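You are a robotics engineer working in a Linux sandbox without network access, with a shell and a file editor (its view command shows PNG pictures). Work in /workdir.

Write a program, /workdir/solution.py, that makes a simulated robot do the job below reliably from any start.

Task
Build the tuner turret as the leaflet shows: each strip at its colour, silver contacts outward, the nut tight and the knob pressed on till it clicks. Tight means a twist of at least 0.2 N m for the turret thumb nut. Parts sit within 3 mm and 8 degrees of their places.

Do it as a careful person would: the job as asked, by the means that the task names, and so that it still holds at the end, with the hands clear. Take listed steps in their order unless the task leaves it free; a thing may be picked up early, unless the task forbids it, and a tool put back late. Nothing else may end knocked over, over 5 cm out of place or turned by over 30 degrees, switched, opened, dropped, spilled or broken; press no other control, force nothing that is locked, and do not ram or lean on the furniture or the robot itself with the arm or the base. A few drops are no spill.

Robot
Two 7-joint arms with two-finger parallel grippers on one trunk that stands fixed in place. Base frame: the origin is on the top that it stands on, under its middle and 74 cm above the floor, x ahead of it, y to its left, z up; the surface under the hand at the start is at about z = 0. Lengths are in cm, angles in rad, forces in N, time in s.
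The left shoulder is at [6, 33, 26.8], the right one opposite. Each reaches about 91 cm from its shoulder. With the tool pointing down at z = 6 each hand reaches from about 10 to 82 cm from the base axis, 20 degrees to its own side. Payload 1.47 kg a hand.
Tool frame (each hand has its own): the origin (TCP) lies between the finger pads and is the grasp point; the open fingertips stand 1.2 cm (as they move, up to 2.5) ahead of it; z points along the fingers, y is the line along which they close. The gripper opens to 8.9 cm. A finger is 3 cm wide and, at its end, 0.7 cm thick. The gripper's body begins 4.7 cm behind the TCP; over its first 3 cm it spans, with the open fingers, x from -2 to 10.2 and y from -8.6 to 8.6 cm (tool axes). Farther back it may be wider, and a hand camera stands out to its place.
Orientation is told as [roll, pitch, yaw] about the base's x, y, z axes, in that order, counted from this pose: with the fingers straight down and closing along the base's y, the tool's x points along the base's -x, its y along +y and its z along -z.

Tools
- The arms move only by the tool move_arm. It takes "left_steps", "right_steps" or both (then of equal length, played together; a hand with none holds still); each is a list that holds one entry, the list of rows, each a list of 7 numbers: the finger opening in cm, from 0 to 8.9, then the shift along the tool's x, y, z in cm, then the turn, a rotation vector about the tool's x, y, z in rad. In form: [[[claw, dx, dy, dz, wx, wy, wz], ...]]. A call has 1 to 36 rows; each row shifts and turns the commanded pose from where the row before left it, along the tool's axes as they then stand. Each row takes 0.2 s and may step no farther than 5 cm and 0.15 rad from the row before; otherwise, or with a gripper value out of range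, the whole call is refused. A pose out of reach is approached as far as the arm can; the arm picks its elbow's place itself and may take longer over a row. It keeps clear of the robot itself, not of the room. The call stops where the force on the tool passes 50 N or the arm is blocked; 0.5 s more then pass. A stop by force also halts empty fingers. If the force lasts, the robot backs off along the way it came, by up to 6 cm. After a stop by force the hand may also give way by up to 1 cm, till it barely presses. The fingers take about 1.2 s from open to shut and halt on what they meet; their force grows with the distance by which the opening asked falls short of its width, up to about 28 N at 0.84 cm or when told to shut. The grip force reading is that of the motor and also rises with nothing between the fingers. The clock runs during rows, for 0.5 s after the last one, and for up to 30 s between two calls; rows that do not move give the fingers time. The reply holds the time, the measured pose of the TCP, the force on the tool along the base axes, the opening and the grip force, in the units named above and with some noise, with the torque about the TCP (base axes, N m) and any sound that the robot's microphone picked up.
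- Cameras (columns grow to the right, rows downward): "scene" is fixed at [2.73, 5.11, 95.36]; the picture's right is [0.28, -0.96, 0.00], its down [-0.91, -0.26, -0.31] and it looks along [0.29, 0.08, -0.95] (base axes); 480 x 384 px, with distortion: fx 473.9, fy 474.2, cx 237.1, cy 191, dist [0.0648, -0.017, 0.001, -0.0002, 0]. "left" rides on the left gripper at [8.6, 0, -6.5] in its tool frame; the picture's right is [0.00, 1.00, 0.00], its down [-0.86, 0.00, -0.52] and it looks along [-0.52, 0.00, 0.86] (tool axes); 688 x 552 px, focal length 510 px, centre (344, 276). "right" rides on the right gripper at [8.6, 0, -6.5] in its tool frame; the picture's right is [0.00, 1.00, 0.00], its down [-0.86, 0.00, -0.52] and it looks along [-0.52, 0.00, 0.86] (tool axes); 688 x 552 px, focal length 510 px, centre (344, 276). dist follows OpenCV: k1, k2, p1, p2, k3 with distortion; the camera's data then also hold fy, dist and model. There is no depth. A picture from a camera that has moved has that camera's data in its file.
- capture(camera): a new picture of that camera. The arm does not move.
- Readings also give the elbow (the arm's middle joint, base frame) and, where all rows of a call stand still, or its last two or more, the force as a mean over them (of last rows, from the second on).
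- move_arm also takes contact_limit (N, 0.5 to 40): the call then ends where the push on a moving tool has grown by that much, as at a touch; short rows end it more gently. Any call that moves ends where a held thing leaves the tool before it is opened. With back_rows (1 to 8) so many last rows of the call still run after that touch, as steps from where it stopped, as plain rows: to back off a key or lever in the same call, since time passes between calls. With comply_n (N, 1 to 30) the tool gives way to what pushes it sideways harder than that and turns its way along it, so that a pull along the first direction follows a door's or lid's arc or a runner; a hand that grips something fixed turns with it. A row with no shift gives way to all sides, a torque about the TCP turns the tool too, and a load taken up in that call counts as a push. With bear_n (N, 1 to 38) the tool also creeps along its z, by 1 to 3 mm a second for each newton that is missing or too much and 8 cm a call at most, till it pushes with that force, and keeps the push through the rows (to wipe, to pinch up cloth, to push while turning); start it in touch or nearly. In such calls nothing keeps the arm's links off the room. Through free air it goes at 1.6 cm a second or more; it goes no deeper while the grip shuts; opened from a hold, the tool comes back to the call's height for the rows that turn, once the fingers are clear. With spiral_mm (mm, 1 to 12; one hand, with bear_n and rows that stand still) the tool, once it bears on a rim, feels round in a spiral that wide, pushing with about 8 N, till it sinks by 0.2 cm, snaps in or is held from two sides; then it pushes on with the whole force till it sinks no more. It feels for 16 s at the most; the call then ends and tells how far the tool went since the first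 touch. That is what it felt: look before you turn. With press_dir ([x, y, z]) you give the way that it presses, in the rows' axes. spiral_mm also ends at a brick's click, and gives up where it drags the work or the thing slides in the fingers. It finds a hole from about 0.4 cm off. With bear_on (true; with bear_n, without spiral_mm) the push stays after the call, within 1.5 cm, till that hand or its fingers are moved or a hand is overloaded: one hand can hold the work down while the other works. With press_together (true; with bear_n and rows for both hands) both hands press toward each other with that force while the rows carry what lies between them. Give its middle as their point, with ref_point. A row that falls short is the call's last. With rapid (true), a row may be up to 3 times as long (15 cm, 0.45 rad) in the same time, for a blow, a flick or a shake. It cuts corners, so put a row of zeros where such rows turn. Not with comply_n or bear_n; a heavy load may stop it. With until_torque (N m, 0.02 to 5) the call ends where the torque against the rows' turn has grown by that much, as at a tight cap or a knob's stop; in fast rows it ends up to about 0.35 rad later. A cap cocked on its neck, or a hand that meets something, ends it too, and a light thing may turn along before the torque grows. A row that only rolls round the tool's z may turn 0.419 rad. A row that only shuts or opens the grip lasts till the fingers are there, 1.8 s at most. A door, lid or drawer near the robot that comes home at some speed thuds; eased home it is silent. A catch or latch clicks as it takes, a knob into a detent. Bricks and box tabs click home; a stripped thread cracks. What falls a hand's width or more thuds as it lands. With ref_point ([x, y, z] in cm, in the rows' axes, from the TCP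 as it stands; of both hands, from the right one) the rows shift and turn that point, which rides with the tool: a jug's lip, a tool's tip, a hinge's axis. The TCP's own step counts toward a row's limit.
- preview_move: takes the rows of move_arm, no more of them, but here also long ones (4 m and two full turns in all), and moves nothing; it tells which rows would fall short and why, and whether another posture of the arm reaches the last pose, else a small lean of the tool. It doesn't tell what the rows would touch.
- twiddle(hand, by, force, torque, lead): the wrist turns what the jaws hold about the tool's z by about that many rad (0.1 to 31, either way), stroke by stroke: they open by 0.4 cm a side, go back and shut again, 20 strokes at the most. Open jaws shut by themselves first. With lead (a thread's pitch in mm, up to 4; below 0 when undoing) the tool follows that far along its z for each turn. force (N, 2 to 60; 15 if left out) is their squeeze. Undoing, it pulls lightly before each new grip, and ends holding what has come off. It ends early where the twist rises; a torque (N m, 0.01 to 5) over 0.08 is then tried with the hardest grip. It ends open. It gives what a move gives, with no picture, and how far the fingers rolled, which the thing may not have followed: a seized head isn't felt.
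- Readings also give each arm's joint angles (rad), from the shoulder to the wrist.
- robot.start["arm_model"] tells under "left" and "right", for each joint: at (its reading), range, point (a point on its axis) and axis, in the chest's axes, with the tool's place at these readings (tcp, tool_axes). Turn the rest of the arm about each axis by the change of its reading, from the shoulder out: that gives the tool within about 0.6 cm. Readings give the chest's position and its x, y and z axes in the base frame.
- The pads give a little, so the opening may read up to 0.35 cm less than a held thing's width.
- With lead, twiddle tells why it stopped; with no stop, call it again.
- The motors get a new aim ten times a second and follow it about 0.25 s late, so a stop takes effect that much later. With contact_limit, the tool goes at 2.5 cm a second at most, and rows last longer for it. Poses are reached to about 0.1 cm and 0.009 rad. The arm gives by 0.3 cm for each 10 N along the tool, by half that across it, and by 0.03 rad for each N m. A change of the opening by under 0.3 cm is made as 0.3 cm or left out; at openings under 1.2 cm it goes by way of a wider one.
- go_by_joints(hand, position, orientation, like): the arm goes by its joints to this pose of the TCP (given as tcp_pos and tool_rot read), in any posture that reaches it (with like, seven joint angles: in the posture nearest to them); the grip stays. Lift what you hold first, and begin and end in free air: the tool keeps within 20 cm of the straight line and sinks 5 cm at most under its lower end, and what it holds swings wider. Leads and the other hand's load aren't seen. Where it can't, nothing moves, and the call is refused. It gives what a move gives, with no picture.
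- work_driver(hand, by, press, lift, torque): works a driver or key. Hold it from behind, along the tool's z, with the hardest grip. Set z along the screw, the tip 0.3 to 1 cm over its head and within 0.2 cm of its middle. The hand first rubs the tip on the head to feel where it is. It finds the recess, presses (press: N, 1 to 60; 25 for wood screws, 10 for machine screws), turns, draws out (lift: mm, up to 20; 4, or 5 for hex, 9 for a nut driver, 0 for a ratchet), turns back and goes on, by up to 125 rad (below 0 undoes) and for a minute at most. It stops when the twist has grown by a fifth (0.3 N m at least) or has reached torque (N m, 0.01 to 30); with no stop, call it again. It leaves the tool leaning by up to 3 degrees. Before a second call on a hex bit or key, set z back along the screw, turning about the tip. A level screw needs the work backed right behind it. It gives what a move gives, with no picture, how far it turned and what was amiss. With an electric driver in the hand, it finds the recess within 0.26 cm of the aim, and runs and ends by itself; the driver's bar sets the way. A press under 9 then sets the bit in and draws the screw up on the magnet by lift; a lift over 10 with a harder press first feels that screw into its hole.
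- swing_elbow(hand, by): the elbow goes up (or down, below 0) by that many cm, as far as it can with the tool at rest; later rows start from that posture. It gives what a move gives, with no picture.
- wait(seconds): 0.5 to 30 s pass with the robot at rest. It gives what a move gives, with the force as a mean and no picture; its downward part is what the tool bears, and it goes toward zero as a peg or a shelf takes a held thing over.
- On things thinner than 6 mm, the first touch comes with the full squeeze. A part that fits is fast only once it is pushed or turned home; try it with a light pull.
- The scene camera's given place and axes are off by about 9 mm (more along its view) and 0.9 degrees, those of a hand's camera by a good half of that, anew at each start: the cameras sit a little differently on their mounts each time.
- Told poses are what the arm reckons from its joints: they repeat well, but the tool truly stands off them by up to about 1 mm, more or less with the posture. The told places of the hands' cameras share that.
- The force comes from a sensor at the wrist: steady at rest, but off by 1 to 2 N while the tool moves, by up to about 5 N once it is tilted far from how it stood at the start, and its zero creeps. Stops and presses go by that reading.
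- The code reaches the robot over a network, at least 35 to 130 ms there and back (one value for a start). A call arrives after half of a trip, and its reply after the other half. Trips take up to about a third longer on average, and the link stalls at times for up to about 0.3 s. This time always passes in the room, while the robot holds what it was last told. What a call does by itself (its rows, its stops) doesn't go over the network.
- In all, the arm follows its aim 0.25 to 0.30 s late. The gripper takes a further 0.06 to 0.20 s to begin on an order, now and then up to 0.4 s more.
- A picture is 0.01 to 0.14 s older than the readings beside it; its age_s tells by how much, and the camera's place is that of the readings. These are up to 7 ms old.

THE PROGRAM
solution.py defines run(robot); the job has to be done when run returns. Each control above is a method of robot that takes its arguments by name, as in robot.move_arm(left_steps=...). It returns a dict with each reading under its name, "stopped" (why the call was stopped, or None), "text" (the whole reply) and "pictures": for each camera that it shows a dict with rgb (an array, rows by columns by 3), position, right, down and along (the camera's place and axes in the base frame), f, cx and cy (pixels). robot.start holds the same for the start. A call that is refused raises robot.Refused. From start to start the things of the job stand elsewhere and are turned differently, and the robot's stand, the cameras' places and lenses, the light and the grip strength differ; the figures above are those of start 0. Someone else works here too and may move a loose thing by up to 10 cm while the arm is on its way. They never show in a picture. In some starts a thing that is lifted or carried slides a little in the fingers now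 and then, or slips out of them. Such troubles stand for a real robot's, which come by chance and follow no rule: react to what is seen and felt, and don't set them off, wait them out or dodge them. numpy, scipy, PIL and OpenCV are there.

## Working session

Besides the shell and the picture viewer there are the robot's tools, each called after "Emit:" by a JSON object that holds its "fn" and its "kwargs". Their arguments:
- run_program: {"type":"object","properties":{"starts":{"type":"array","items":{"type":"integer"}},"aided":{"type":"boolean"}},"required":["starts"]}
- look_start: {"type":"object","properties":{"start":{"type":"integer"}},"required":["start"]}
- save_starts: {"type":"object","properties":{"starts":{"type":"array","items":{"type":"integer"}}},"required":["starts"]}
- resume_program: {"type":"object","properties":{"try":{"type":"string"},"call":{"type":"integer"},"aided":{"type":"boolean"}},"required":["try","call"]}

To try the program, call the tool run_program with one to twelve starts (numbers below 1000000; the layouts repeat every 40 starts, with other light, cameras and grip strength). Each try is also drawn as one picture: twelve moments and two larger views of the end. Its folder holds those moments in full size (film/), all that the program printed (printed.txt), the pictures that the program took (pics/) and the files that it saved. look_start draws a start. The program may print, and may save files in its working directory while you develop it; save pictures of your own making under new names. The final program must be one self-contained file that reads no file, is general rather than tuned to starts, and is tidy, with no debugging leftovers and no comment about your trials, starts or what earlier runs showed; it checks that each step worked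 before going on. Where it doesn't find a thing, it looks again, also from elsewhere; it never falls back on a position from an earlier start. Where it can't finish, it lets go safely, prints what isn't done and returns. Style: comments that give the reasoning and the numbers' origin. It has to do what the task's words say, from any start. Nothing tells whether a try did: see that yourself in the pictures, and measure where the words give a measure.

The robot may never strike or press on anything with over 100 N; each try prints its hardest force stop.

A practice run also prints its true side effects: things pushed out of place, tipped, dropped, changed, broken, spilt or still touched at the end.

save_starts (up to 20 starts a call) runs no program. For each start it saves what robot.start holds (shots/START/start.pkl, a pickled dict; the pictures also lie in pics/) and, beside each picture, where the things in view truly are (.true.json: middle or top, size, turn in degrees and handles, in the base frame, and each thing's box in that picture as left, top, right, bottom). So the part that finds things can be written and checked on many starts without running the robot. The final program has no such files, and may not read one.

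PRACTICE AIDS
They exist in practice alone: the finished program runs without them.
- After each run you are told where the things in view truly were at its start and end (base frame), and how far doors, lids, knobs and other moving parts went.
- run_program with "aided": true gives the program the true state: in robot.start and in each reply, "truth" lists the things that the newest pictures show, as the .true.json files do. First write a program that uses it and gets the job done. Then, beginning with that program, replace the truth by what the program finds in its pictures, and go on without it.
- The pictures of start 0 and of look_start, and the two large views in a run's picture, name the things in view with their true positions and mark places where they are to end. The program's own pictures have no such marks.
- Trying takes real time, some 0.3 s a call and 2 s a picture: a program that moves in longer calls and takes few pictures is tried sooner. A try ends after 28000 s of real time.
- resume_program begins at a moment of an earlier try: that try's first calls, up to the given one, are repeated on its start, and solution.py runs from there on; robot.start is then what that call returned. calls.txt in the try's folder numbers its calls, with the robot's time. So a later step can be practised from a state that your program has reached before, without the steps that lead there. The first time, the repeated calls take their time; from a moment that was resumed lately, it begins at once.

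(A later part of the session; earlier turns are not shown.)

Emit:
{"fn": "run_program", "kwargs": {"starts": [1,3,27,35,37,4], "aided": true}}

```text
start 1: the program ran to its end; ended at 574 s after 341 calls; force stops 0; side effects: none; picture: runs/018_start1/film.png
truly, at the start (base frame, cm): red channel strip middle [30.0, 19.4, 3.9], turned -71.0 degrees; orange channel strip middle [21.4, 29.2, 3.9], turned -71.0 degrees; yellow channel strip middle [27.4, 27.0, 3.9], turned -71.0 degrees; green channel strip middle [33.4, 24.8, 3.9], turned -71.0 degrees; blue channel strip middle [25.2, 17.8, 3.9], turned -71.0 degrees; purple channel strip middle [30.9, 32.3, 3.9], turned -71.0 degrees; grey channel strip middle [22.7, 25.4, 3.9], turned -71.0 degrees; white channel strip middle [28.7, 23.2, 3.9], turned -71.0 degrees; brown channel strip middle [34.7, 21.0, 3.9], turned -71.0 degrees; black channel strip middle [26.2, 30.8, 3.9], turned -71.0 degrees; pink channel strip middle [32.2, 28.6, 3.9], turned -71.0 degrees; teal channel strip middle [24.0, 21.6, 3.9], turned -71.0 degrees; retaining plate middle [2.8, -10.3, 0.7], turned -117.0 degrees; detent star middle [28.1, -10.7, 0.6], turned -29.0 degrees; turret thumb nut middle [21.1, -13.1, 0.7], turned -112.0 degrees; channel knob middle [11.6, -11.4, 1.0], turned -118.0 degrees
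truly, at the end (base frame, cm): red channel strip middle [18.7, 3.0, 6.2], turned -89.0 degrees; orange channel strip middle [19.1, 4.7, 6.2], turned -120.0 degrees; yellow channel strip middle [20.3, 5.9, 6.2], turned -147.0 degrees; green channel strip middle [21.9, 6.3, 6.2], turned 178.0 degrees; purple channel strip middle [24.8, 4.7, 6.2], turned 120.0 degrees; grey channel strip middle [25.3, 3.0, 6.2], turned 90.0 degrees; white channel strip middle [24.8, 1.4, 6.2], turned 60.0 degrees; brown channel strip middle [23.6, 0.2, 6.2], turned 29.0 degrees; black channel strip middle [22.0, -0.2, 6.2], turned 0.0 degrees; pink channel strip middle [20.3, 0.2, 6.2], turned -29.0 degrees; teal channel strip middle [19.2, 1.3, 6.2], turned -59.0 degrees; retaining plate middle [-5.0, -12.2, 0.7], turned -111.0 degrees; detent star middle [28.1, -10.7, 0.6], turned -29.0 degrees; nylon collar middle [4.2, 9.3, 0.5], turned -25.0 degrees; turret thumb nut middle [21.1, -13.1, 0.7], turned -112.0 degrees; channel knob middle [11.6, -11.4, 1.0], turned -118.0 degrees
Not finished: the fingers missed the retaining plate

start 3: the program ran to its end; ended at 168 s after 107 calls; force stops 4, the hardest at 64 N; side effects: tt strip3 is still touched; picture: runs/018_start3/film.png
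truly, at the start (base frame, cm): red channel strip middle [31.1, 17.9, 3.9], turned -89.0 degrees; orange channel strip middle [25.9, 29.8, 3.9], turned -89.0 degrees; yellow channel strip middle [31.0, 25.9, 3.9], turned -89.0 degrees; green channel strip middle [36.0, 22.0, 3.9], turned -89.0 degrees; blue channel strip middle [26.1, 17.8, 3.9], turned -89.0 degrees; purple channel strip middle [35.9, 30.0, 3.9], turned -89.0 degrees; grey channel strip middle [26.0, 25.8, 3.9], turned -89.0 degrees; white channel strip middle [31.0, 21.9, 3.9], turned -89.0 degrees; brown channel strip middle [36.1, 18.0, 3.9], turned -89.0 degrees; black channel strip middle [30.9, 29.9, 3.9], turned -89.0 degrees; pink channel strip middle [36.0, 26.0, 3.9], turned -89.0 degrees; teal channel strip middle [26.0, 21.8, 3.9], turned -89.0 degrees; retaining plate middle [33.9, -16.8, 0.7], turned 45.0 degrees; detent star middle [36.6, -5.6, 0.6], turned -156.0 degrees; nylon collar middle [12.4, -23.5, 0.5], turned -132.0 degrees; turret thumb nut middle [22.4, -14.1, 0.7], turned -145.0 degrees
truly, at the end (base frame, cm): red channel strip middle [18.7, 3.0, 6.2], turned -93.0 degrees; orange channel strip middle [69.3, 22.1, 31.7], turned -101.0 degrees; yellow channel strip middle [31.0, 25.9, 3.9], turned -89.0 degrees; green channel strip middle [36.0, 22.0, 3.9], turned -89.0 degrees; blue channel strip middle [26.1, 17.8, 3.9], turned -89.0 degrees; purple channel strip middle [35.9, 29.9, 3.9], turned -89.0 degrees; grey channel strip middle [26.0, 25.8, 3.9], turned -89.0 degrees; white channel strip middle [31.0, 21.9, 3.9], turned -89.0 degrees; brown channel strip middle [36.1, 18.0, 3.9], turned -89.0 degrees; black channel strip middle [30.9, 29.9, 3.9], turned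 -89.0 degrees; pink channel strip middle [36.0, 26.0, 3.9], turned -89.0 degrees; teal channel strip middle [26.0, 21.8, 3.9], turned -89.0 degrees; retaining plate middle [33.9, -16.8, 0.7], turned 45.0 degrees; detent star middle [36.6, -5.6, 0.6], turned -156.0 degrees; nylon collar middle [12.4, -23.5, 0.5], turned -132.0 degrees; turret thumb nut middle [22.4, -14.1, 0.7], turned -145.0 degrees
Not finished: the left arm found no clear way to [19.1  4.6 26.2]

start 27: the program ran to its end; ended at 91 s after 60 calls; force stops 0; side effects: none; picture: runs/018_start27/film.png
truly, at the start (base frame, cm): red channel strip middle [19.9, 22.5, 3.9], turned -112.0 degrees; orange channel strip middle [19.8, 35.5, 3.9], turned -112.0 degrees; yellow channel strip middle [22.9, 29.9, 3.9], turned -112.0 degrees; green channel strip middle [26.0, 24.3, 3.9], turned -112.0 degrees; blue channel strip middle [15.2, 24.4, 3.9], turned -112.0 degrees; purple channel strip middle [29.1, 31.7, 3.9], turned -112.0 degrees; white channel strip middle [21.4, 26.2, 3.9], turned -112.0 degrees; brown channel strip middle [24.5, 20.6, 3.9], turned -112.0 degrees; black channel strip middle [24.4, 33.6, 3.9], turned -112.0 degrees; pink channel strip middle [27.5, 28.0, 3.9], turned -112.0 degrees; teal channel strip middle [16.8, 28.1, 3.9], turned -112.0 degrees; retaining plate middle [26.5, -5.1, 0.7], turned -78.0 degrees; detent star middle [17.9, -9.7, 0.6], turned 179.0 degrees; nylon collar middle [33.9, -7.9, 0.5], turned -58.0 degrees; turret thumb nut middle [9.8, 9.7, 0.7], turned 127.0 degrees; channel knob middle [9.9, -12.1, 1.0], turned 159.0 degrees
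truly, at the end (base frame, cm): red channel strip middle [19.9, 22.5, 3.9], turned -112.0 degrees; yellow channel strip middle [22.9, 29.9, 3.9], turned -112.0 degrees; green channel strip middle [26.0, 24.3, 3.9], turned -112.0 degrees; blue channel strip middle [15.2, 24.4, 3.9], turned -112.0 degrees; purple channel strip middle [29.1, 31.7, 3.9], turned -112.0 degrees; grey channel strip middle [18.3, 31.8, 3.9], turned -112.0 degrees; white channel strip middle [21.4, 26.2, 3.9], turned -112.0 degrees; brown channel strip middle [24.5, 20.6, 3.9], turned -112.0 degrees; black channel strip middle [24.4, 33.6, 3.9], turned -112.0 degrees; pink channel strip middle [27.5, 28.0, 3.9], turned -112.0 degrees; teal channel strip middle [16.8, 28.1, 3.9], turned -112.0 degrees; retaining plate middle [26.5, -5.1, 0.7], turned -78.0 degrees; detent star middle [17.9, -9.7, 0.6], turned 179.0 degrees; nylon collar middle [33.9, -7.9, 0.5], turned -58.0 degrees; turret thumb nut middle [9.8, 9.7, 0.7], turned 127.0 degrees; channel knob middle [9.9, -12.1, 1.0], turned 159.0 degrees
Not finished: the right arm found no clear way to [17.6 30.  24.2]

start 35: the program ran to its end; ended at 1137 s after 504 calls; force stops 0; side effects: none; picture: runs/018_start35/film.png
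truly, at the start (base frame, cm): red channel strip middle [18.0, 42.8, 3.9], turned -87.0 degrees; orange channel strip middle [12.4, 54.5, 3.9], turned -87.0 degrees; yellow channel strip middle [17.6, 50.8, 3.9], turned -87.0 degrees; green channel strip middle [22.7, 47.0, 3.9], turned -87.0 degrees; blue channel strip middle [13.0, 42.6, 3.9], turned -87.0 degrees; purple channel strip middle [22.3, 55.0, 3.9], turned -87.0 degrees; grey channel strip middle [12.6, 50.5, 3.9], turned -87.0 degrees; white channel strip middle [17.8, 46.8, 3.9], turned -87.0 degrees; brown channel strip middle [22.9, 43.1, 3.9], turned -87.0 degrees; black channel strip middle [17.3, 54.8, 3.9], turned -87.0 degrees; pink channel strip middle [22.5, 51.0, 3.9], turned -87.0 degrees; teal channel strip middle [12.8, 46.5, 3.9], turned -87.0 degrees; retaining plate middle [34.2, 44.6, 0.7], turned -1.0 degrees; detent star middle [40.6, 33.7, 0.6], turned -136.0 degrees; turret thumb nut middle [18.3, 7.9, 0.7], turned -143.0 degrees; channel knob middle [31.5, 16.0, 1.0], turned -45.0 degrees
truly, at the end (base frame, cm): red channel strip middle [23.7, 28.0, 6.2], turned -90.0 degrees; orange channel strip middle [24.1, 29.7, 6.2], turned -119.0 degrees; yellow channel strip middle [25.4, 30.8, 6.2], turned -147.0 degrees; green channel strip middle [27.1, 31.3, 6.2], turned 180.0 degrees; blue channel strip middle [28.7, 30.9, 6.2], turned 150.0 degrees; white channel strip middle [29.9, 26.4, 6.2], turned 60.0 degrees; brown channel strip middle [28.7, 25.1, 6.2], turned 31.0 degrees; black channel strip middle [27.0, 24.7, 6.2], turned 0.0 degrees; pink channel strip middle [25.3, 25.1, 6.2], turned -29.0 degrees; teal channel strip middle [24.2, 26.4, 6.2], turned -60.0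 degrees; retaining plate middle [27.0, 28.0, 10.4], turned -10.0 degrees; detent star middle [27.1, 28.0, 11.6], turned -130.0 degrees; nylon collar middle [27.0, 28.0, 12.7], turned -51.0 degrees; channel knob middle [27.0, 28.0, 15.8], turned 15.0 degrees

start 37: the program ran to its end; ended at 550 s after 348 calls; force stops 0; side effects: none; picture: runs/018_start37/film.png
truly, at the start (base frame, cm): red channel strip middle [15.9, 45.2, 3.9], turned -83.0 degrees; orange channel strip middle [9.6, 56.5, 3.9], turned -83.0 degrees; yellow channel strip middle [15.0, 53.1, 3.9], turned -83.0 degrees; green channel strip middle [20.4, 49.7, 3.9], turned -83.0 degrees; blue channel strip middle [10.9, 44.6, 3.9], turned -83.0 degrees; purple channel strip middle [19.5, 57.7, 3.9], turned -83.0 degrees; grey channel strip middle [10.0, 52.6, 3.9], turned -83.0 degrees; white channel strip middle [15.5, 49.2, 3.9], turned -83.0 degrees; brown channel strip middle [20.9, 45.8, 3.9], turned -83.0 degrees; black channel strip middle [14.6, 57.1, 3.9], turned -83.0 degrees; pink channel strip middle [20.0, 53.7, 3.9], turned -83.0 degrees; teal channel strip middle [10.5, 48.6, 3.9], turned -83.0 degrees; retaining plate middle [22.4, 19.4, 0.7], turned -98.0 degrees; detent star middle [35.2, 25.7, 0.6], turned 160.0 degrees; turret thumb nut middle [5.8, 19.4, 0.7], turned 48.0 degrees; channel knob middle [31.9, 16.4, 1.0], turned 87.0 degrees
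truly, at the end (base frame, cm): red channel strip middle [18.7, 33.0, 6.2], turned -90.0 degrees; orange channel strip middle [19.1, 34.7, 6.2], turned -121.0 degrees; yellow channel strip middle [20.3, 35.9, 6.2], turned -150.0 degrees; green channel strip middle [22.0, 36.3, 6.2], turned -178.0 degrees; blue channel strip middle [23.7, 35.8, 6.2], turned 148.0 degrees; purple channel strip middle [24.8, 34.7, 6.2], turned 120.0 degrees; grey channel strip middle [25.3, 33.0, 6.2], turned 90.0 degrees; white channel strip middle [24.8, 31.3, 6.2], turned 60.0 degrees; brown channel strip middle [23.6, 30.1, 6.2], turned 30.0 degrees; black channel strip middle [22.0, 29.7, 6.2], turned 0.0 degrees; pink channel strip middle [20.4, 30.2, 6.2], turned -30.0 degrees; teal channel strip middle [19.1, 31.4, 6.2], turned -60.0 degrees; retaining plate middle [22.0, 33.0, 10.4], turned -98.0 degrees; detent star middle [22.0, 33.0, 11.7], turned 177.0 degrees; nylon collar middle [12.6, 25.1, 0.5], turned -16.0 degrees; turret thumb nut middle [5.8, 19.4, 0.7], turned 48.0 degrees
Not finished: no arm reaches the nylon collar

start 4: the program ran to its end; ended at 146 s after 94 calls; force stops 0; side effects: tt strip2 is still touched; picture: runs/018_start4/film.png
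truly, at the start (base frame, cm): red channel strip middle [29.5, 43.6, 3.9], turned -109.0 degrees; orange channel strip middle [28.6, 56.6, 3.9], turned -109.0 degrees; yellow channel strip middle [32.0, 51.2, 3.9], turned -109.0 degrees; green channel strip middle [35.5, 45.8, 3.9], turned -109.0 degrees; purple channel strip middle [38.0, 53.4, 3.9], turned -109.0 degrees; grey channel strip middle [27.3, 52.8, 3.9], turned -109.0 degrees; white channel strip middle [30.7, 47.4, 3.9], turned -109.0 degrees; brown channel strip middle [34.2, 42.0, 3.9], turned -109.0 degrees; black channel strip middle [33.3, 55.0, 3.9], turned -109.0 degrees; pink channel strip middle [36.7, 49.6, 3.9], turned -109.0 degrees; retaining plate middle [38.3, 5.0, 0.7], turned -66.0 degrees; detent star middle [20.1, 6.2, 0.6], turned -161.0 degrees; nylon collar middle [35.2, 18.0, 0.5], turned -26.0 degrees; turret thumb nut middle [13.9, 21.4, 0.7], turned 120.0 degrees; channel knob middle [32.1, 12.9, 1.0], turned 172.0 degrees; ion trap middle [30.7, -6.5, 0.5], turned 0.0 degrees
truly, at the end (base frame, cm): red channel strip middle [24.8, 28.0, 11.2], turned -91.0 degrees; orange channel strip middle [28.6, 56.6, 3.9], turned -109.0 degrees; yellow channel strip middle [32.0, 51.2, 3.9], turned -109.0 degrees; blue channel strip middle [24.7, 45.2, 3.9], turned -109.0 degrees; grey channel strip middle [27.3, 52.8, 3.9], turned -109.0 degrees; black channel strip middle [33.3, 55.0, 3.9], turned -109.0 degrees; teal channel strip middle [26.0, 49.0, 3.9], turned -109.0 degrees; retaining plate middle [38.3, 5.0, 0.7], turned -66.0 degrees; detent star middle [20.1, 6.2, 0.6], turned -161.0 degrees; nylon collar middle [35.2, 18.0, 0.5], turned -26.0 degrees; turret thumb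 nut middle [13.9, 21.4, 0.7], turned 120.0 degrees; channel knob middle [32.1, 12.9, 1.0], turned 172.0 degrees; turret drum middle [27.0, 28.0, 8.1], turned -90.0 degrees; strip block middle [31.2, 49.4, 1.5], turned -109.0 degrees; turret leaflet middle [59.0, 30.0, 13.3], turned -98.0 degrees; focus magnet middle [23.0, -7.0, 0.7], turned -90.0 degrees
Not finished: the red strip doesn't go into its slot
```

```bash
cd /workdir; echo S3; grep -n "===== orange" -A40 runs/018_start3/log.txt | grep -v "picture\|head\|TRUTH" | cut -c1-230 | tail -24; echo S4; grep "SLID\|spiral\|held\|stopped" runs/018_start4/log.txt | cut -c1-330; echo; grep -H "SLID" runs/018_start{1,3,35,37}/log.txt | cut -c1-200
```

```text
S3
91-  move_arm left t=138.7 p=[52.36, 11.18, 80.15] F=[-0.5, -1.2, -0.9] o=2.99 wall=7.5  
92-leg right off 0.01 [ 52.7  51.4   4.5  16.   18.5  17.9 236.1  17.9  13.2  99.5  92.1  34.3 130.1 120.2 112.7 165.5]
93-leg right off 0.0 [ 65.1  77.2   4.5  16.1  17.6  32.3 376.6  17.9  13.  163.4 100.2  42.5 136.8 120.2 112.7 189.9]
94-leg left off 0.08 [  5.4  29.    4.4  23.   18.9  33.7 378.8  16.4  11.3 136.4 187.  276.5 115.2  99.   92.7  56.5]
95-leg left off 0.12 [  4.4  10.5   4.7  16.6  10.1  27.8  61.9   2.2   7.6  71.2 201.3 267.9  99.   95.8  92.7  56.5]
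96-take orange strip left 0.0 0.0
97-  move_arm left t=149.5 p=[25.78, 29.71, 18.19] F=[-0.3, 0.1, -0.1] o=2.99 wall=4.5  
101-  move_arm left t=151.8 p=[25.91, 29.75, 11.26] F=[-0.5, -0.2, 0.0] o=2.99 wall=5.0  
102-  move_arm left t=153.4 p=[25.93, 29.76, 8.75] F=[-0.5, 0.3, -0.2] o=2.99 wall=5.4 {'contact_limit': 6} 
103-  move_arm left t=154.8 p=[25.93, 29.76, 8.75] F=[-0.5, 0.3, -0.1] o=1.19 wall=5.4  
104-  move_arm left t=156.0 p=[25.91, 29.78, 11.8] F=[-0.5, 0.0, -0.2] o=1.19 wall=5.0  
105-  move_arm left t=157.6 p=[25.91, 29.81, 26.27] F=[-0.2, 0.0, -0.1] o=1.19 wall=4.5  
106-SLID orange strip 160.8 go_by_joints [ 0.01 -0.04 -0.05] tilt 54 [58.2, 39.7, 33.0] open 1.19
107-leg left off 0.07 [  0.6   4.1   4.5  23.3  16.7  31.1 131.2  10.4   9.4  49.8 222.5 275.5 115.2  99.   92.7  56.5]
108-  go_by_joints left t=162.4 p=[67.0, 26.93, 36.17] F=[-4.5, -0.9, 0.8] o=1.19 wall=6.2 {'position': [69.4850796347596, 23.921737546284348, 36.752976925676734]} ['stopped (left hand): the force on the tool passed its limit at 5
109-SLID orange strip 162.4 go_by_joints [-2.36 -0.02 -0.91] tilt 10 [69.3, 27.2, 32.2] open 1.19
110-leg left off 0.15 [  6.2  11.5   4.4  29.1  16.1  33.9 142.1  13.    8.3  14.8 186.6 275.5 114.3  99.   92.7  56.5]
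111-refused left [-0.9   0.23  0.9   2.    0.95 -0.05 -1.33] it found no way there; nothing moved
112-  go_by_joints left t=164.8 p=[67.0, 26.16, 35.79] F=[-4.6, -3.8, -0.4] o=1.19 wall=5.9 {'position': [69.7905537988014, 6.154137467278886, 35.428788362915014]} ['stopped (left hand): the force on the tool passed its limit at 5
113-leg left off 0.77 [  5.9  11.2   4.4  29.3  16.3  34.  140.1  13.    8.5  14.  184.1 276.6 115.2  99.   92.7  56.5]
114-  go_by_joints left t=166.5 p=[66.97, 24.44, 35.75] F=[-0.6, -0.7, -1.0] o=1.19 wall=6.4 {'position': [69.2438678657902, 6.00836158787402, 35.10794461738534]} ['stopped (left hand): the force on the tool passed its limit at 57
115-leg left off 0.65 [  6.4  11.7   4.4  29.3  16.4  33.8 141.4  12.7   8.5  14.6 179.2 276.  115.2  99.   92.7  56.5]
116-  go_by_joints left t=168.0 p=[66.98, 22.36, 35.55] F=[-6.8, -2.8, 0.3] o=1.19 wall=7.2 {'position': [68.77930245912465, 2.7232631304929953, 35.36530629980051]} ['stopped (left hand): the force on the tool passed its limit at 
117-leg left off 0.7 [  7.2  12.4   4.4  29.7  16.6  33.9 140.9  12.5   8.8  14.4 172.2 277.3 115.2  99.   92.7  56.5]
S4
SLID red strip 124.8 go_by_joints [-0.1   0.04 -0.03] tilt 70 [39.9, 62.2, 43.5] open 1.2
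SLID red strip 127.4 go_by_joints [-0.04 -0.03 -0.04] tilt 61 [63.3, 47.9, 32.3] open 1.2
SLID red strip 129.5 go_by_joints [ 1.04 -0.12 -0.25] tilt 82 [63.2, 38.9, 27.7] open 1.25
SLID red strip 131.2 go_by_joints [ 1.36 -0.08 -0.29] tilt 60 [46.0, 29.5, 22.7] open 1.25
SLID red strip 132.5 go_by_joints [ 1.31 -0.15 -0.31] tilt 35 [29.8, 27.7, 22.0] open 1.25
SLID red strip 133.4 go_by_joints [ 1.33 -0.13 -0.23] tilt 27 [24.9, 28.1, 21.6] open 1.25
TRUTH red channel strip held err [ 1.38 -0.05 -0.31] tilt 27 dyaw -0.2
  move_arm left t=138.9 p=[23.64, 27.94, 17.32] F=[-0.4, 0.1, 0.6] o=1.2 wall=13.1 {'contact_limit': 5} ["stopped in row 11 (left hand): the force on the tool changed by as much as was asked; the commanded pose now lies on the row's line, as far along as the tool go"]
  move_arm left t=146.3 p=[23.46, 28.04, 15.79] F=[0.0, 0.2, 0.7] o=1.2 wall=13.3 {'bear_n': 4, 'spiral_mm': 3, 'press_dir': [-0.0, -0.0, 1.0]} ['the left tool went since the first touch: [-0.16, 0.11, -1.55]', 'stopped in row 3 (left hand): it sank and bears again, or is held from two sides; the commanded pose is now the measur

runs/018_start1/log.txt:SLID orange strip 166.3 go_by_joints [ 0.03 -0.05 -0.03] tilt 24 [23.5, 28.9, 23.1] open 1.22
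runs/018_start1/log.txt:SLID orange strip 167.6 go_by_joints [-0.05 -0.05 -0.06] tilt 30 [29.0, 23.8, 24.8] open 1.22
runs/018_start1/log.txt:SLID orange strip 169.3 go_by_joints [-0.02 -0.01 -0.03] tilt 22 [28.8, 15.6, 21.1] open 1.22
runs/018_start1/log.txt:SLID orange strip 170.9 go_by_joints [ 0.03 -0.04  0.07] tilt 5 [27.3, 6.7, 25.7] open 1.22
runs/018_start1/log.txt:SLID orange strip 182.2 move_arm [-0.05 -0.03  0.05] tilt 0 [19.2, 4.7, 7.5] open 1.22
runs/018_start1/log.txt:SLID grey strip 350.9 go_by_joints [-0.17  0.06 -0.04] tilt 6 [27.9, 11.9, 20.9] open 1.22
runs/018_start1/log.txt:SLID grey strip 353.4 go_by_joints [-0.09  0.01  0.06] tilt 0 [25.2, 3.0, 21.3] open 1.22
runs/018_start1/log.txt:SLID white strip 390.6 go_by_joints [-0.09 -0.06 -0.07] tilt 14 [36.6, 27.7, 27.4] open 1.22
runs/018_start1/log.txt:SLID white strip 392.1 go_by_joints [-0.11 -0.02  0.02] tilt 39 [49.5, 11.5, 30.1] open 1.22
runs/018_start1/log.txt:SLID white strip 394.5 go_by_joints [-0.09  0.   -0.02] tilt 65 [65.6, 8.2, 37.6] open 1.22
runs/018_start1/log.txt:SLID white strip 400.3 go_by_joints [-0.14  0.05  0.02] tilt 37 [44.5, 7.6, 35.1] open 1.22
runs/018_start1/log.txt:SLID white strip 402.0 go_by_joints [-0.12  0.06 -0.05] tilt 0 [24.7, 1.4, 21.4] open 1.22
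runs/018_start1/log.txt:SLID black strip 469.9 go_by_joints [-0.01 -0.    0.05] tilt 8 [28.7, 20.6, 20.9] open 1.22
runs/018_start1/log.txt:SLID black strip 474.0 go_by_joints [-0.09  0.01  0.02] tilt 0 [22.1, -0.4, 21.4] open 1.22
runs/018_start1/log.txt:SLID teal strip 538.5 go_by_joints [-0.1   0.01 -0.1 ] tilt 6 [20.7, 11.1, 21.5] open 1.22
runs/018_start1/log.txt:SLID teal strip 539.8 go_by_joints [-0.05 -0.03 -0.1 ] tilt 0 [19.2, 1.3, 21.5] open 1.22
runs/018_start3/log.txt:SLID orange strip 160.8 go_by_joints [ 0.01 -0.04 -0.05] tilt 54 [58.2, 39.7, 33.0] open 1.19
runs/018_start3/log.txt:SLID orange strip 162.4 go_by_joints [-2.36 -0.02 -0.91] tilt 10 [69.3, 27.2, 32.2] open 1.19
runs/018_start37/log.txt:SLID red strip 90.6 go_by_joints [ 0.17  0.   -0.02] tilt 8 [19.7, 47.6, 23.1] open 1.2
runs/018_start37/log.txt:SLID red strip 92.9 go_by_joints [ 0.13  0.06 -0.11] tilt 84 [56.4, 36.7, 36.0] open 1.2
runs/018_start37/log.txt:SLID red strip 95.6 go_by_joints [ 0.14  0.02 -0.04] tilt 142 [55.8, 51.7, 61.8] open 1.2
runs/018_start37/log.txt:SLID red strip 99.1 go_by_joints [ 0.07 -0.03 -0.04] tilt 97 [53.3, 19.3, 40.3] open 1.2
runs/018_start37/log.txt:SLID red strip 100.7 go_by_joints [ 0.15 -0.01 -0.03] tilt 56 [37.8, 18.2, 25.3] open 1.2
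runs/018_start37/log.txt:SLID red strip 102.3 go_by_joints [ 0.18 -0.01 -0.06] tilt 9 [21.0, 30.7, 21.1] open 1.2
runs/018_start37/log.txt:SLID red strip 103.2 go_by_joints [ 0.16  0.02 -0.06] tilt 1 [18.9, 33.0, 21.4] open 1.2
runs/018_start37/log.txt:SLID pink strip 426.2 go_by_joints [0.08 0.03 0.02] tilt 13 [22.8, 44.9, 21.9] open 1.2
runs/018_start37/log.txt:SLID pink strip 431.1 go_by_joints [ 0.1  -0.06 -0.01] tilt 0 [20.3, 30.2, 21.4] open 1.2
runs/018_start37/log.txt:SLID teal strip 463.1 go_by_joints [ 0.01 -0.06 -0.06] tilt 10 [11.8, 52.6, 22.9] open 1.2
runs/018_start37/log.txt:SLID teal strip 465.4 go_by_joints [-0.04 -0.04  0.06] tilt 77 [50.6, 54.6, 35.2] open 1.2
runs/018_start37/log.txt:SLID teal strip 467.7 go_by_joints [-0.05 -0.08  0.04] tilt 128 [52.1, 63.8, 57.0] open 1.2
runs/018_start37/log.txt:SLID teal strip 470.7 go_by_joints [ 0.01 -0.    0.05] tilt 74 [53.3, 26.6, 33.8] open 1.2
runs/018_start37/log.txt:SLID teal strip 473.0 go_by_joints [-0.01  0.03  0.11] tilt 1 [19.1, 31.3, 21.3] open 1.2
```

```bash
cd /workdir && echo S35; grep "===== plate" -A400 runs/018_start35/log.txt | grep "=====\|^take\|TRUTH\|stopped\|heard\|spiral\|drum seen" | sed "s/stopped in row [0-9]* (left hand): the force on the tool changed by[^]]*/STOP/; s/wall=[0-9.]* //" | cut -c1-220; grep -c twiddle runs/018_start35/log.txt; grep twiddle -A1 runs/018_start35/log.txt | tail -8 | cut -c1-250; echo S27; tail -8 runs/018_start27/log.txt | cut -c1-200; echo S1;  grep "===== plate" -A40 runs/018_start1/log.txt | grep -v "^leg\|picture" | cut -c1-150 | tail -12
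```

```text
S35
25
  twiddle left t=1048.3 p=[27.13, 27.99, 16.29] F=[-0.1, 0.6, 0.3] o=3.97 wall=29.1 {'by': 2.4, 'force': 15, 'torque': 0.35, 'lead': 1.25} ['fingers rolled: 2.409', 'strokes: 2']
[-0.002, -0.002, -0.829] None
--
  twiddle left t=1061.8 p=[27.11, 27.93, 16.25] F=[-0.1, 0.8, 0.1] o=3.97 wall=29.1 {'by': 2.4, 'force': 15, 'torque': 0.35, 'lead': 1.25} ['fingers rolled: 2.409', 'strokes: 2']
[0.005, -0.001, -0.834] None
--
  twiddle left t=1083.7 p=[27.13, 28.01, 16.2] F=[-0.1, 0.7, 0.1] o=3.97 wall=29.3 {'by': 2.4, 'force': 15, 'torque': 0.35, 'lead': 1.25} ['fingers rolled: 2.409', 'strokes: 3']
[-0.007, 0.003, -0.882] None
S27
leg right off 0.01 [44.  35.1  4.7 10.1 16.6 12.4 13.2 12.1 13.  82.6 24.5]
leg right off 0.04 [47.1 37.5  4.4 14.3 16.5 17.1 -0.8 11.1 13.4 65.4 25.8]
leg right off 0.08 [49.  39.4  4.4 16.  16.9 19.4  0.5 10.7 13.5 57.4 25.6]
picture v013_right_cal
coarse calibration 9 [21.92  8.02  3.15 -0.47 -0.31 -0.99  0.02  0.01 -0.  ]
calibration [22.005, 8.014, 3.15, -0.163, -0.27, -0.391, -0.005, 0.002, -0.0] 0.8629329403095063
block score 0.8178751373291016
===== block
S1
```

```bash
cd /workdir && ls && wc -l src/* dev/*.py && cat src/a_head.py src/b_arm.py
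```

```text
dev
pics
runs
shots
solution.py
src
start0
viz
   59 src/a_head.py
  108 src/b_arm.py
  149 src/c_room.py
  214 src/d_view.py
  340 src/e_find.py
  146 src/f_rig.py
  309 src/g_task.py
   54 dev/S.py
    4 dev/build.py
   44 dev/carve.py
   24 dev/carve2.py
   10 dev/crop.py
   40 dev/hooks.py
   19 dev/layouts.py
  111 dev/lib.py
   23 dev/m_drum.py
   22 dev/maps.py
   16 dev/mont.py
   10 dev/tile.py
   76 dev/vis.py
   41 dev/x_collect.py
    6 dev/x_survey.py
 1825 total
import time
from functools import cached_property

import cv2
import numpy as np
from scipy.optimize import least_squares, linear_sum_assignment
from scipy.spatial.transform import Rotation

PI = np.pi
UP = np.array([0.0, 0.0, 1.0])
HANDS = ("left", "right")


def turn(axis, angle):
    """Rotation matrices about base axis 0, 1 or 2, for one angle or an array of them."""
    angle = np.asarray(angle, float)
    i, j = (axis + 1) % 3, (axis + 2) % 3
    R = np.zeros(angle.shape + (3, 3))
    R[..., axis, axis] = 1
    R[..., i, i] = R[..., j, j] = np.cos(angle)
    R[..., j, i] = np.sin(angle)
    R[..., i, j] = -np.sin(angle)
    return R


def rotation(vector):
    return cv2.Rodrigues(np.asarray(vector, float))[0]


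def rotation_vector(R):
    return Rotation.from_matrix(R).as_rotvec()


def wrap(angle, period=2 * PI):
    return (angle + period / 2) % period - period / 2


def heading(angle):
    return np.array([np.cos(angle), np.sin(angle), 0.0])


def at_height(place, z):
    return np.array([place[0], place[1], z], float)


def norm(v):
    return np.linalg.norm(v, axis=-1)


TOOL_DOWN = np.diag([-1.0, 1.0, -1.0])      # the tool's axes at roll = pitch = yaw = 0


def tool_axes(yaw, pitch=0.0, roll=0.0):
    """The tool's axes; the camera then rides on the side that faces away from `yaw`."""
    return turn(2, yaw) @ turn(1, pitch) @ turn(0, roll) @ TOOL_DOWN


def tool_angles(R):
    return Rotation.from_matrix(R @ TOOL_DOWN).as_euler("xyz")
# ---------------------------------------------------------------------------------------------
# The arms: kinematics and shape. The lengths are those of robot.start["arm_model"]. Both arms
# are built alike; the left one reads its joints 1, 3, 5 and 7 with the opposite sign.
# ---------------------------------------------------------------------------------------------

SHOULDER = {"left": np.array([6.0, 33.0, 26.8]), "right": np.array([6.0, -33.0, 26.8])}
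SIGN = {"left": np.array([-1, 1, -1, 1, -1, 1, -1]), "right": np.ones(7)}
UPPER_ARM = np.array([5.25, 0.0, 29.3])
FOREARM = np.array([-7.75, 0.0, 34.25])
WRIST = np.array([-7.6, 0.0, 24.7])
FLANGE = np.diag([-1.0, -1.0, 1.0])
JOINT_LOW = np.array([-3.054, -2.025, -3.054, -0.052, -3.054, -1.658, -3.054])
JOINT_HIGH = np.array([3.054, 2.059, 3.054, 3.159, 3.054, 3.107, 3.054])


def link_frames(hand, q):
    """Origins (n, 7, 3) and axes (n, 7, 3, 3) of links 1 to 6 and of the tool, for n postures."""
    q = np.atleast_2d(q)
    axes, R = [], np.eye(3)
    for joint in range(7):
        R = R @ turn(1 if joint % 2 else 2, q[:, joint])
        axes.append(R)
    shoulder = np.broadcast_to(SHOULDER[hand], (len(q), 3))
    elbow = shoulder + axes[2] @ UPPER_ARM
    wrist = elbow + axes[3] @ FOREARM
    axes[6] = axes[6] @ FLANGE
    origins = [shoulder, shoulder, shoulder, elbow, wrist, wrist, wrist + axes[5] @ WRIST]
    return np.stack(origins, 1), np.stack(axes, 1)


def tool_pose(hand, q):
    origins, axes = link_frames(hand, q)
    return origins[0, 6], axes[0, 6]


def postures(hand, place, R, rolls):
    """All postures that reach a tool pose with the last joint at one of the angles `rolls`."""
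    R6 = R @ FLANGE @ turn(2, -rolls)
    reach = place - R6 @ WRIST - SHOULDER[hand]
    a, b = norm(UPPER_ARM), norm(FOREARM)
    bend = (norm(reach) ** 2 - a * a - b * b) / (2 * a * b)
    ok = np.abs(bend) < 1
    R6, reach, rolls = R6[ok], reach[ok], rolls[ok]
    q4 = np.arccos(bend[ok]) + np.arctan2(UPPER_ARM[0], UPPER_ARM[2]) - np.arctan2(FOREARM[0], FOREARM[2])
    # The elbow may swivel round the line from shoulder to wrist. Joint 5's axis has to stand
    # square to joint 6's, which leaves two places on that circle.
    line = turn(1, -q4) @ UPPER_ARM + FOREARM
    line /= norm(line)[:, None]
    u = reach / norm(reach)[:, None]
    across = R6[:, :, 1] - u * (R6[:, :, 1] * u).sum(1, keepdims=True)
    cosine = -line[:, 2] * (R6[:, :, 1] * u).sum(1) / (line[:, 0] * norm(across) + 1e-12)
    across /= norm(across)[:, None] + 1e-12
    ok = np.abs(cosine) < 1
    sine = np.sqrt(np.clip(1 - cosine ** 2, 0, 1))
    found = []
    for side in (1, -1):
        v = cosine[:, None] * across + side * sine[:, None] * np.cross(u, across)
        z = line[:, 2:] * u + line[:, :1] * v
        x = line[:, :1] * u - line[:, 2:] * v
        R4 = np.stack([x, np.cross(z, x), z], 2)
        W = R4.transpose(0, 2, 1) @ R6
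        q5, q6 = np.arctan2(-W[:, 0, 1], W[:, 1, 1]), np.arctan2(-W[:, 2, 0], W[:, 2, 2])
        S = R4 @ turn(1, -q4)
        for s in (1, -1):
            found.append(np.stack([np.arctan2(s * S[:, 1, 2], s * S[:, 0, 2]),
                                   s * np.arccos(np.clip(S[:, 2, 2], -1, 1)),
                                   np.arctan2(s * S[:, 2, 1], -s * S[:, 2, 0]), q4, q5, q6, rolls], 1)[ok])
    q = np.vstack(found)
    return q[((q > JOINT_LOW) & (q < JOINT_HIGH)).all(1)]


def _balls(link, *pieces):
    """Rows of (link, x, y, z, radius) that fill the capsules (start, end, radius) of one link."""
    rows = []
    for start, end, radius in pieces:
        n = int(np.ceil(norm(np.subtract(end, start)) / (0.8 * radius))) + 1
        rows += [(link, *p, radius) for p in np.linspace(start, end, n)]
    return rows


# The links' outlines as balls in each link's own frame, measured in the cameras' pictures.
ARM_BALLS = np.array(
    _balls(0, ((0, 0, -12), (0, 0, 0), 4.9), ((0, -3.7, 0), (0, -7.5, 0), 5.2))
    + _balls(1, ((0, -7.5, 4), (0, -7.5, 11), 5.0), ((0, -3.7, 11.5), (0, 0, 12), 5.2))
    + _balls(2, ((0, 0, 16), (5.25, 0, 29.3), 4.9), ((5.25, 4, 29.3), (5.25, 8, 29.3), 4.8))
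    + _balls(3, ((-2.5, 8, 3.2), (-7.75, 7.5, 9.7), 4.6), ((-7.75, 3.7, 10.2), (-7.75, 0, 10.7), 4.7),
             ((-7.75, 0, 14.7), (-7.75, 0, 18.7), 4.5))
    + _balls(4, ((0, 0, -11.5), (0, 0, -11.5), 4.4), ((0, 3.5, -9), (0, 6.5, -5.5), 3.3),
             ((0, 6, -2.7), (0, 6, -2.7), 3.5), ((0, -1, 0), (0, 5, 0), 4.3))
    + _balls(5, ((-3.8, 0, 0), (-7.6, 0, 0), 4.4), ((-7.6, 0, 3.2), (-7.6, 0, 9.5), 4.2)))


def hand_balls(opening):
    """Rows of (x, y, z, radius) in the tool's frame: housing, knuckles, fingers and camera."""
    w = opening / 2
    rows = [(-3.8, 0, -11, 2.2), (8.9, 0, -6.9, 2.3), (6, 0, -9.7, 1.5)]
    for s in (1, -1):
        rows += [(0, 2 * s, -13, 3.3), (0, 2.6 * s, -9.5, 3.0), (0, s * (w / 2 + 3), -7, 2.3),
                 (0, s * (w + 2.3), -4.3, 2.3), (0, s * (w + 0.7), -1.5, 1.7), (0, s * (w + 0.4), 0.9, 1.6)]
    return np.array(rows)


def arm_balls(hand, q, tool_balls):
    """Centres (n, m, 3), radii (m) and link numbers (m) of the arm with this outline of its tool."""
    balls = np.vstack([ARM_BALLS, np.c_[np.full(len(tool_balls), 6), tool_balls]])
    link = balls[:, 0].astype(int)
    origins, axes = link_frames(hand, q)
    return origins[:, link] + np.einsum("nmij,mj->nmi", axes[:, link], balls[:, 1:4]), balls[:, 4], link
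```

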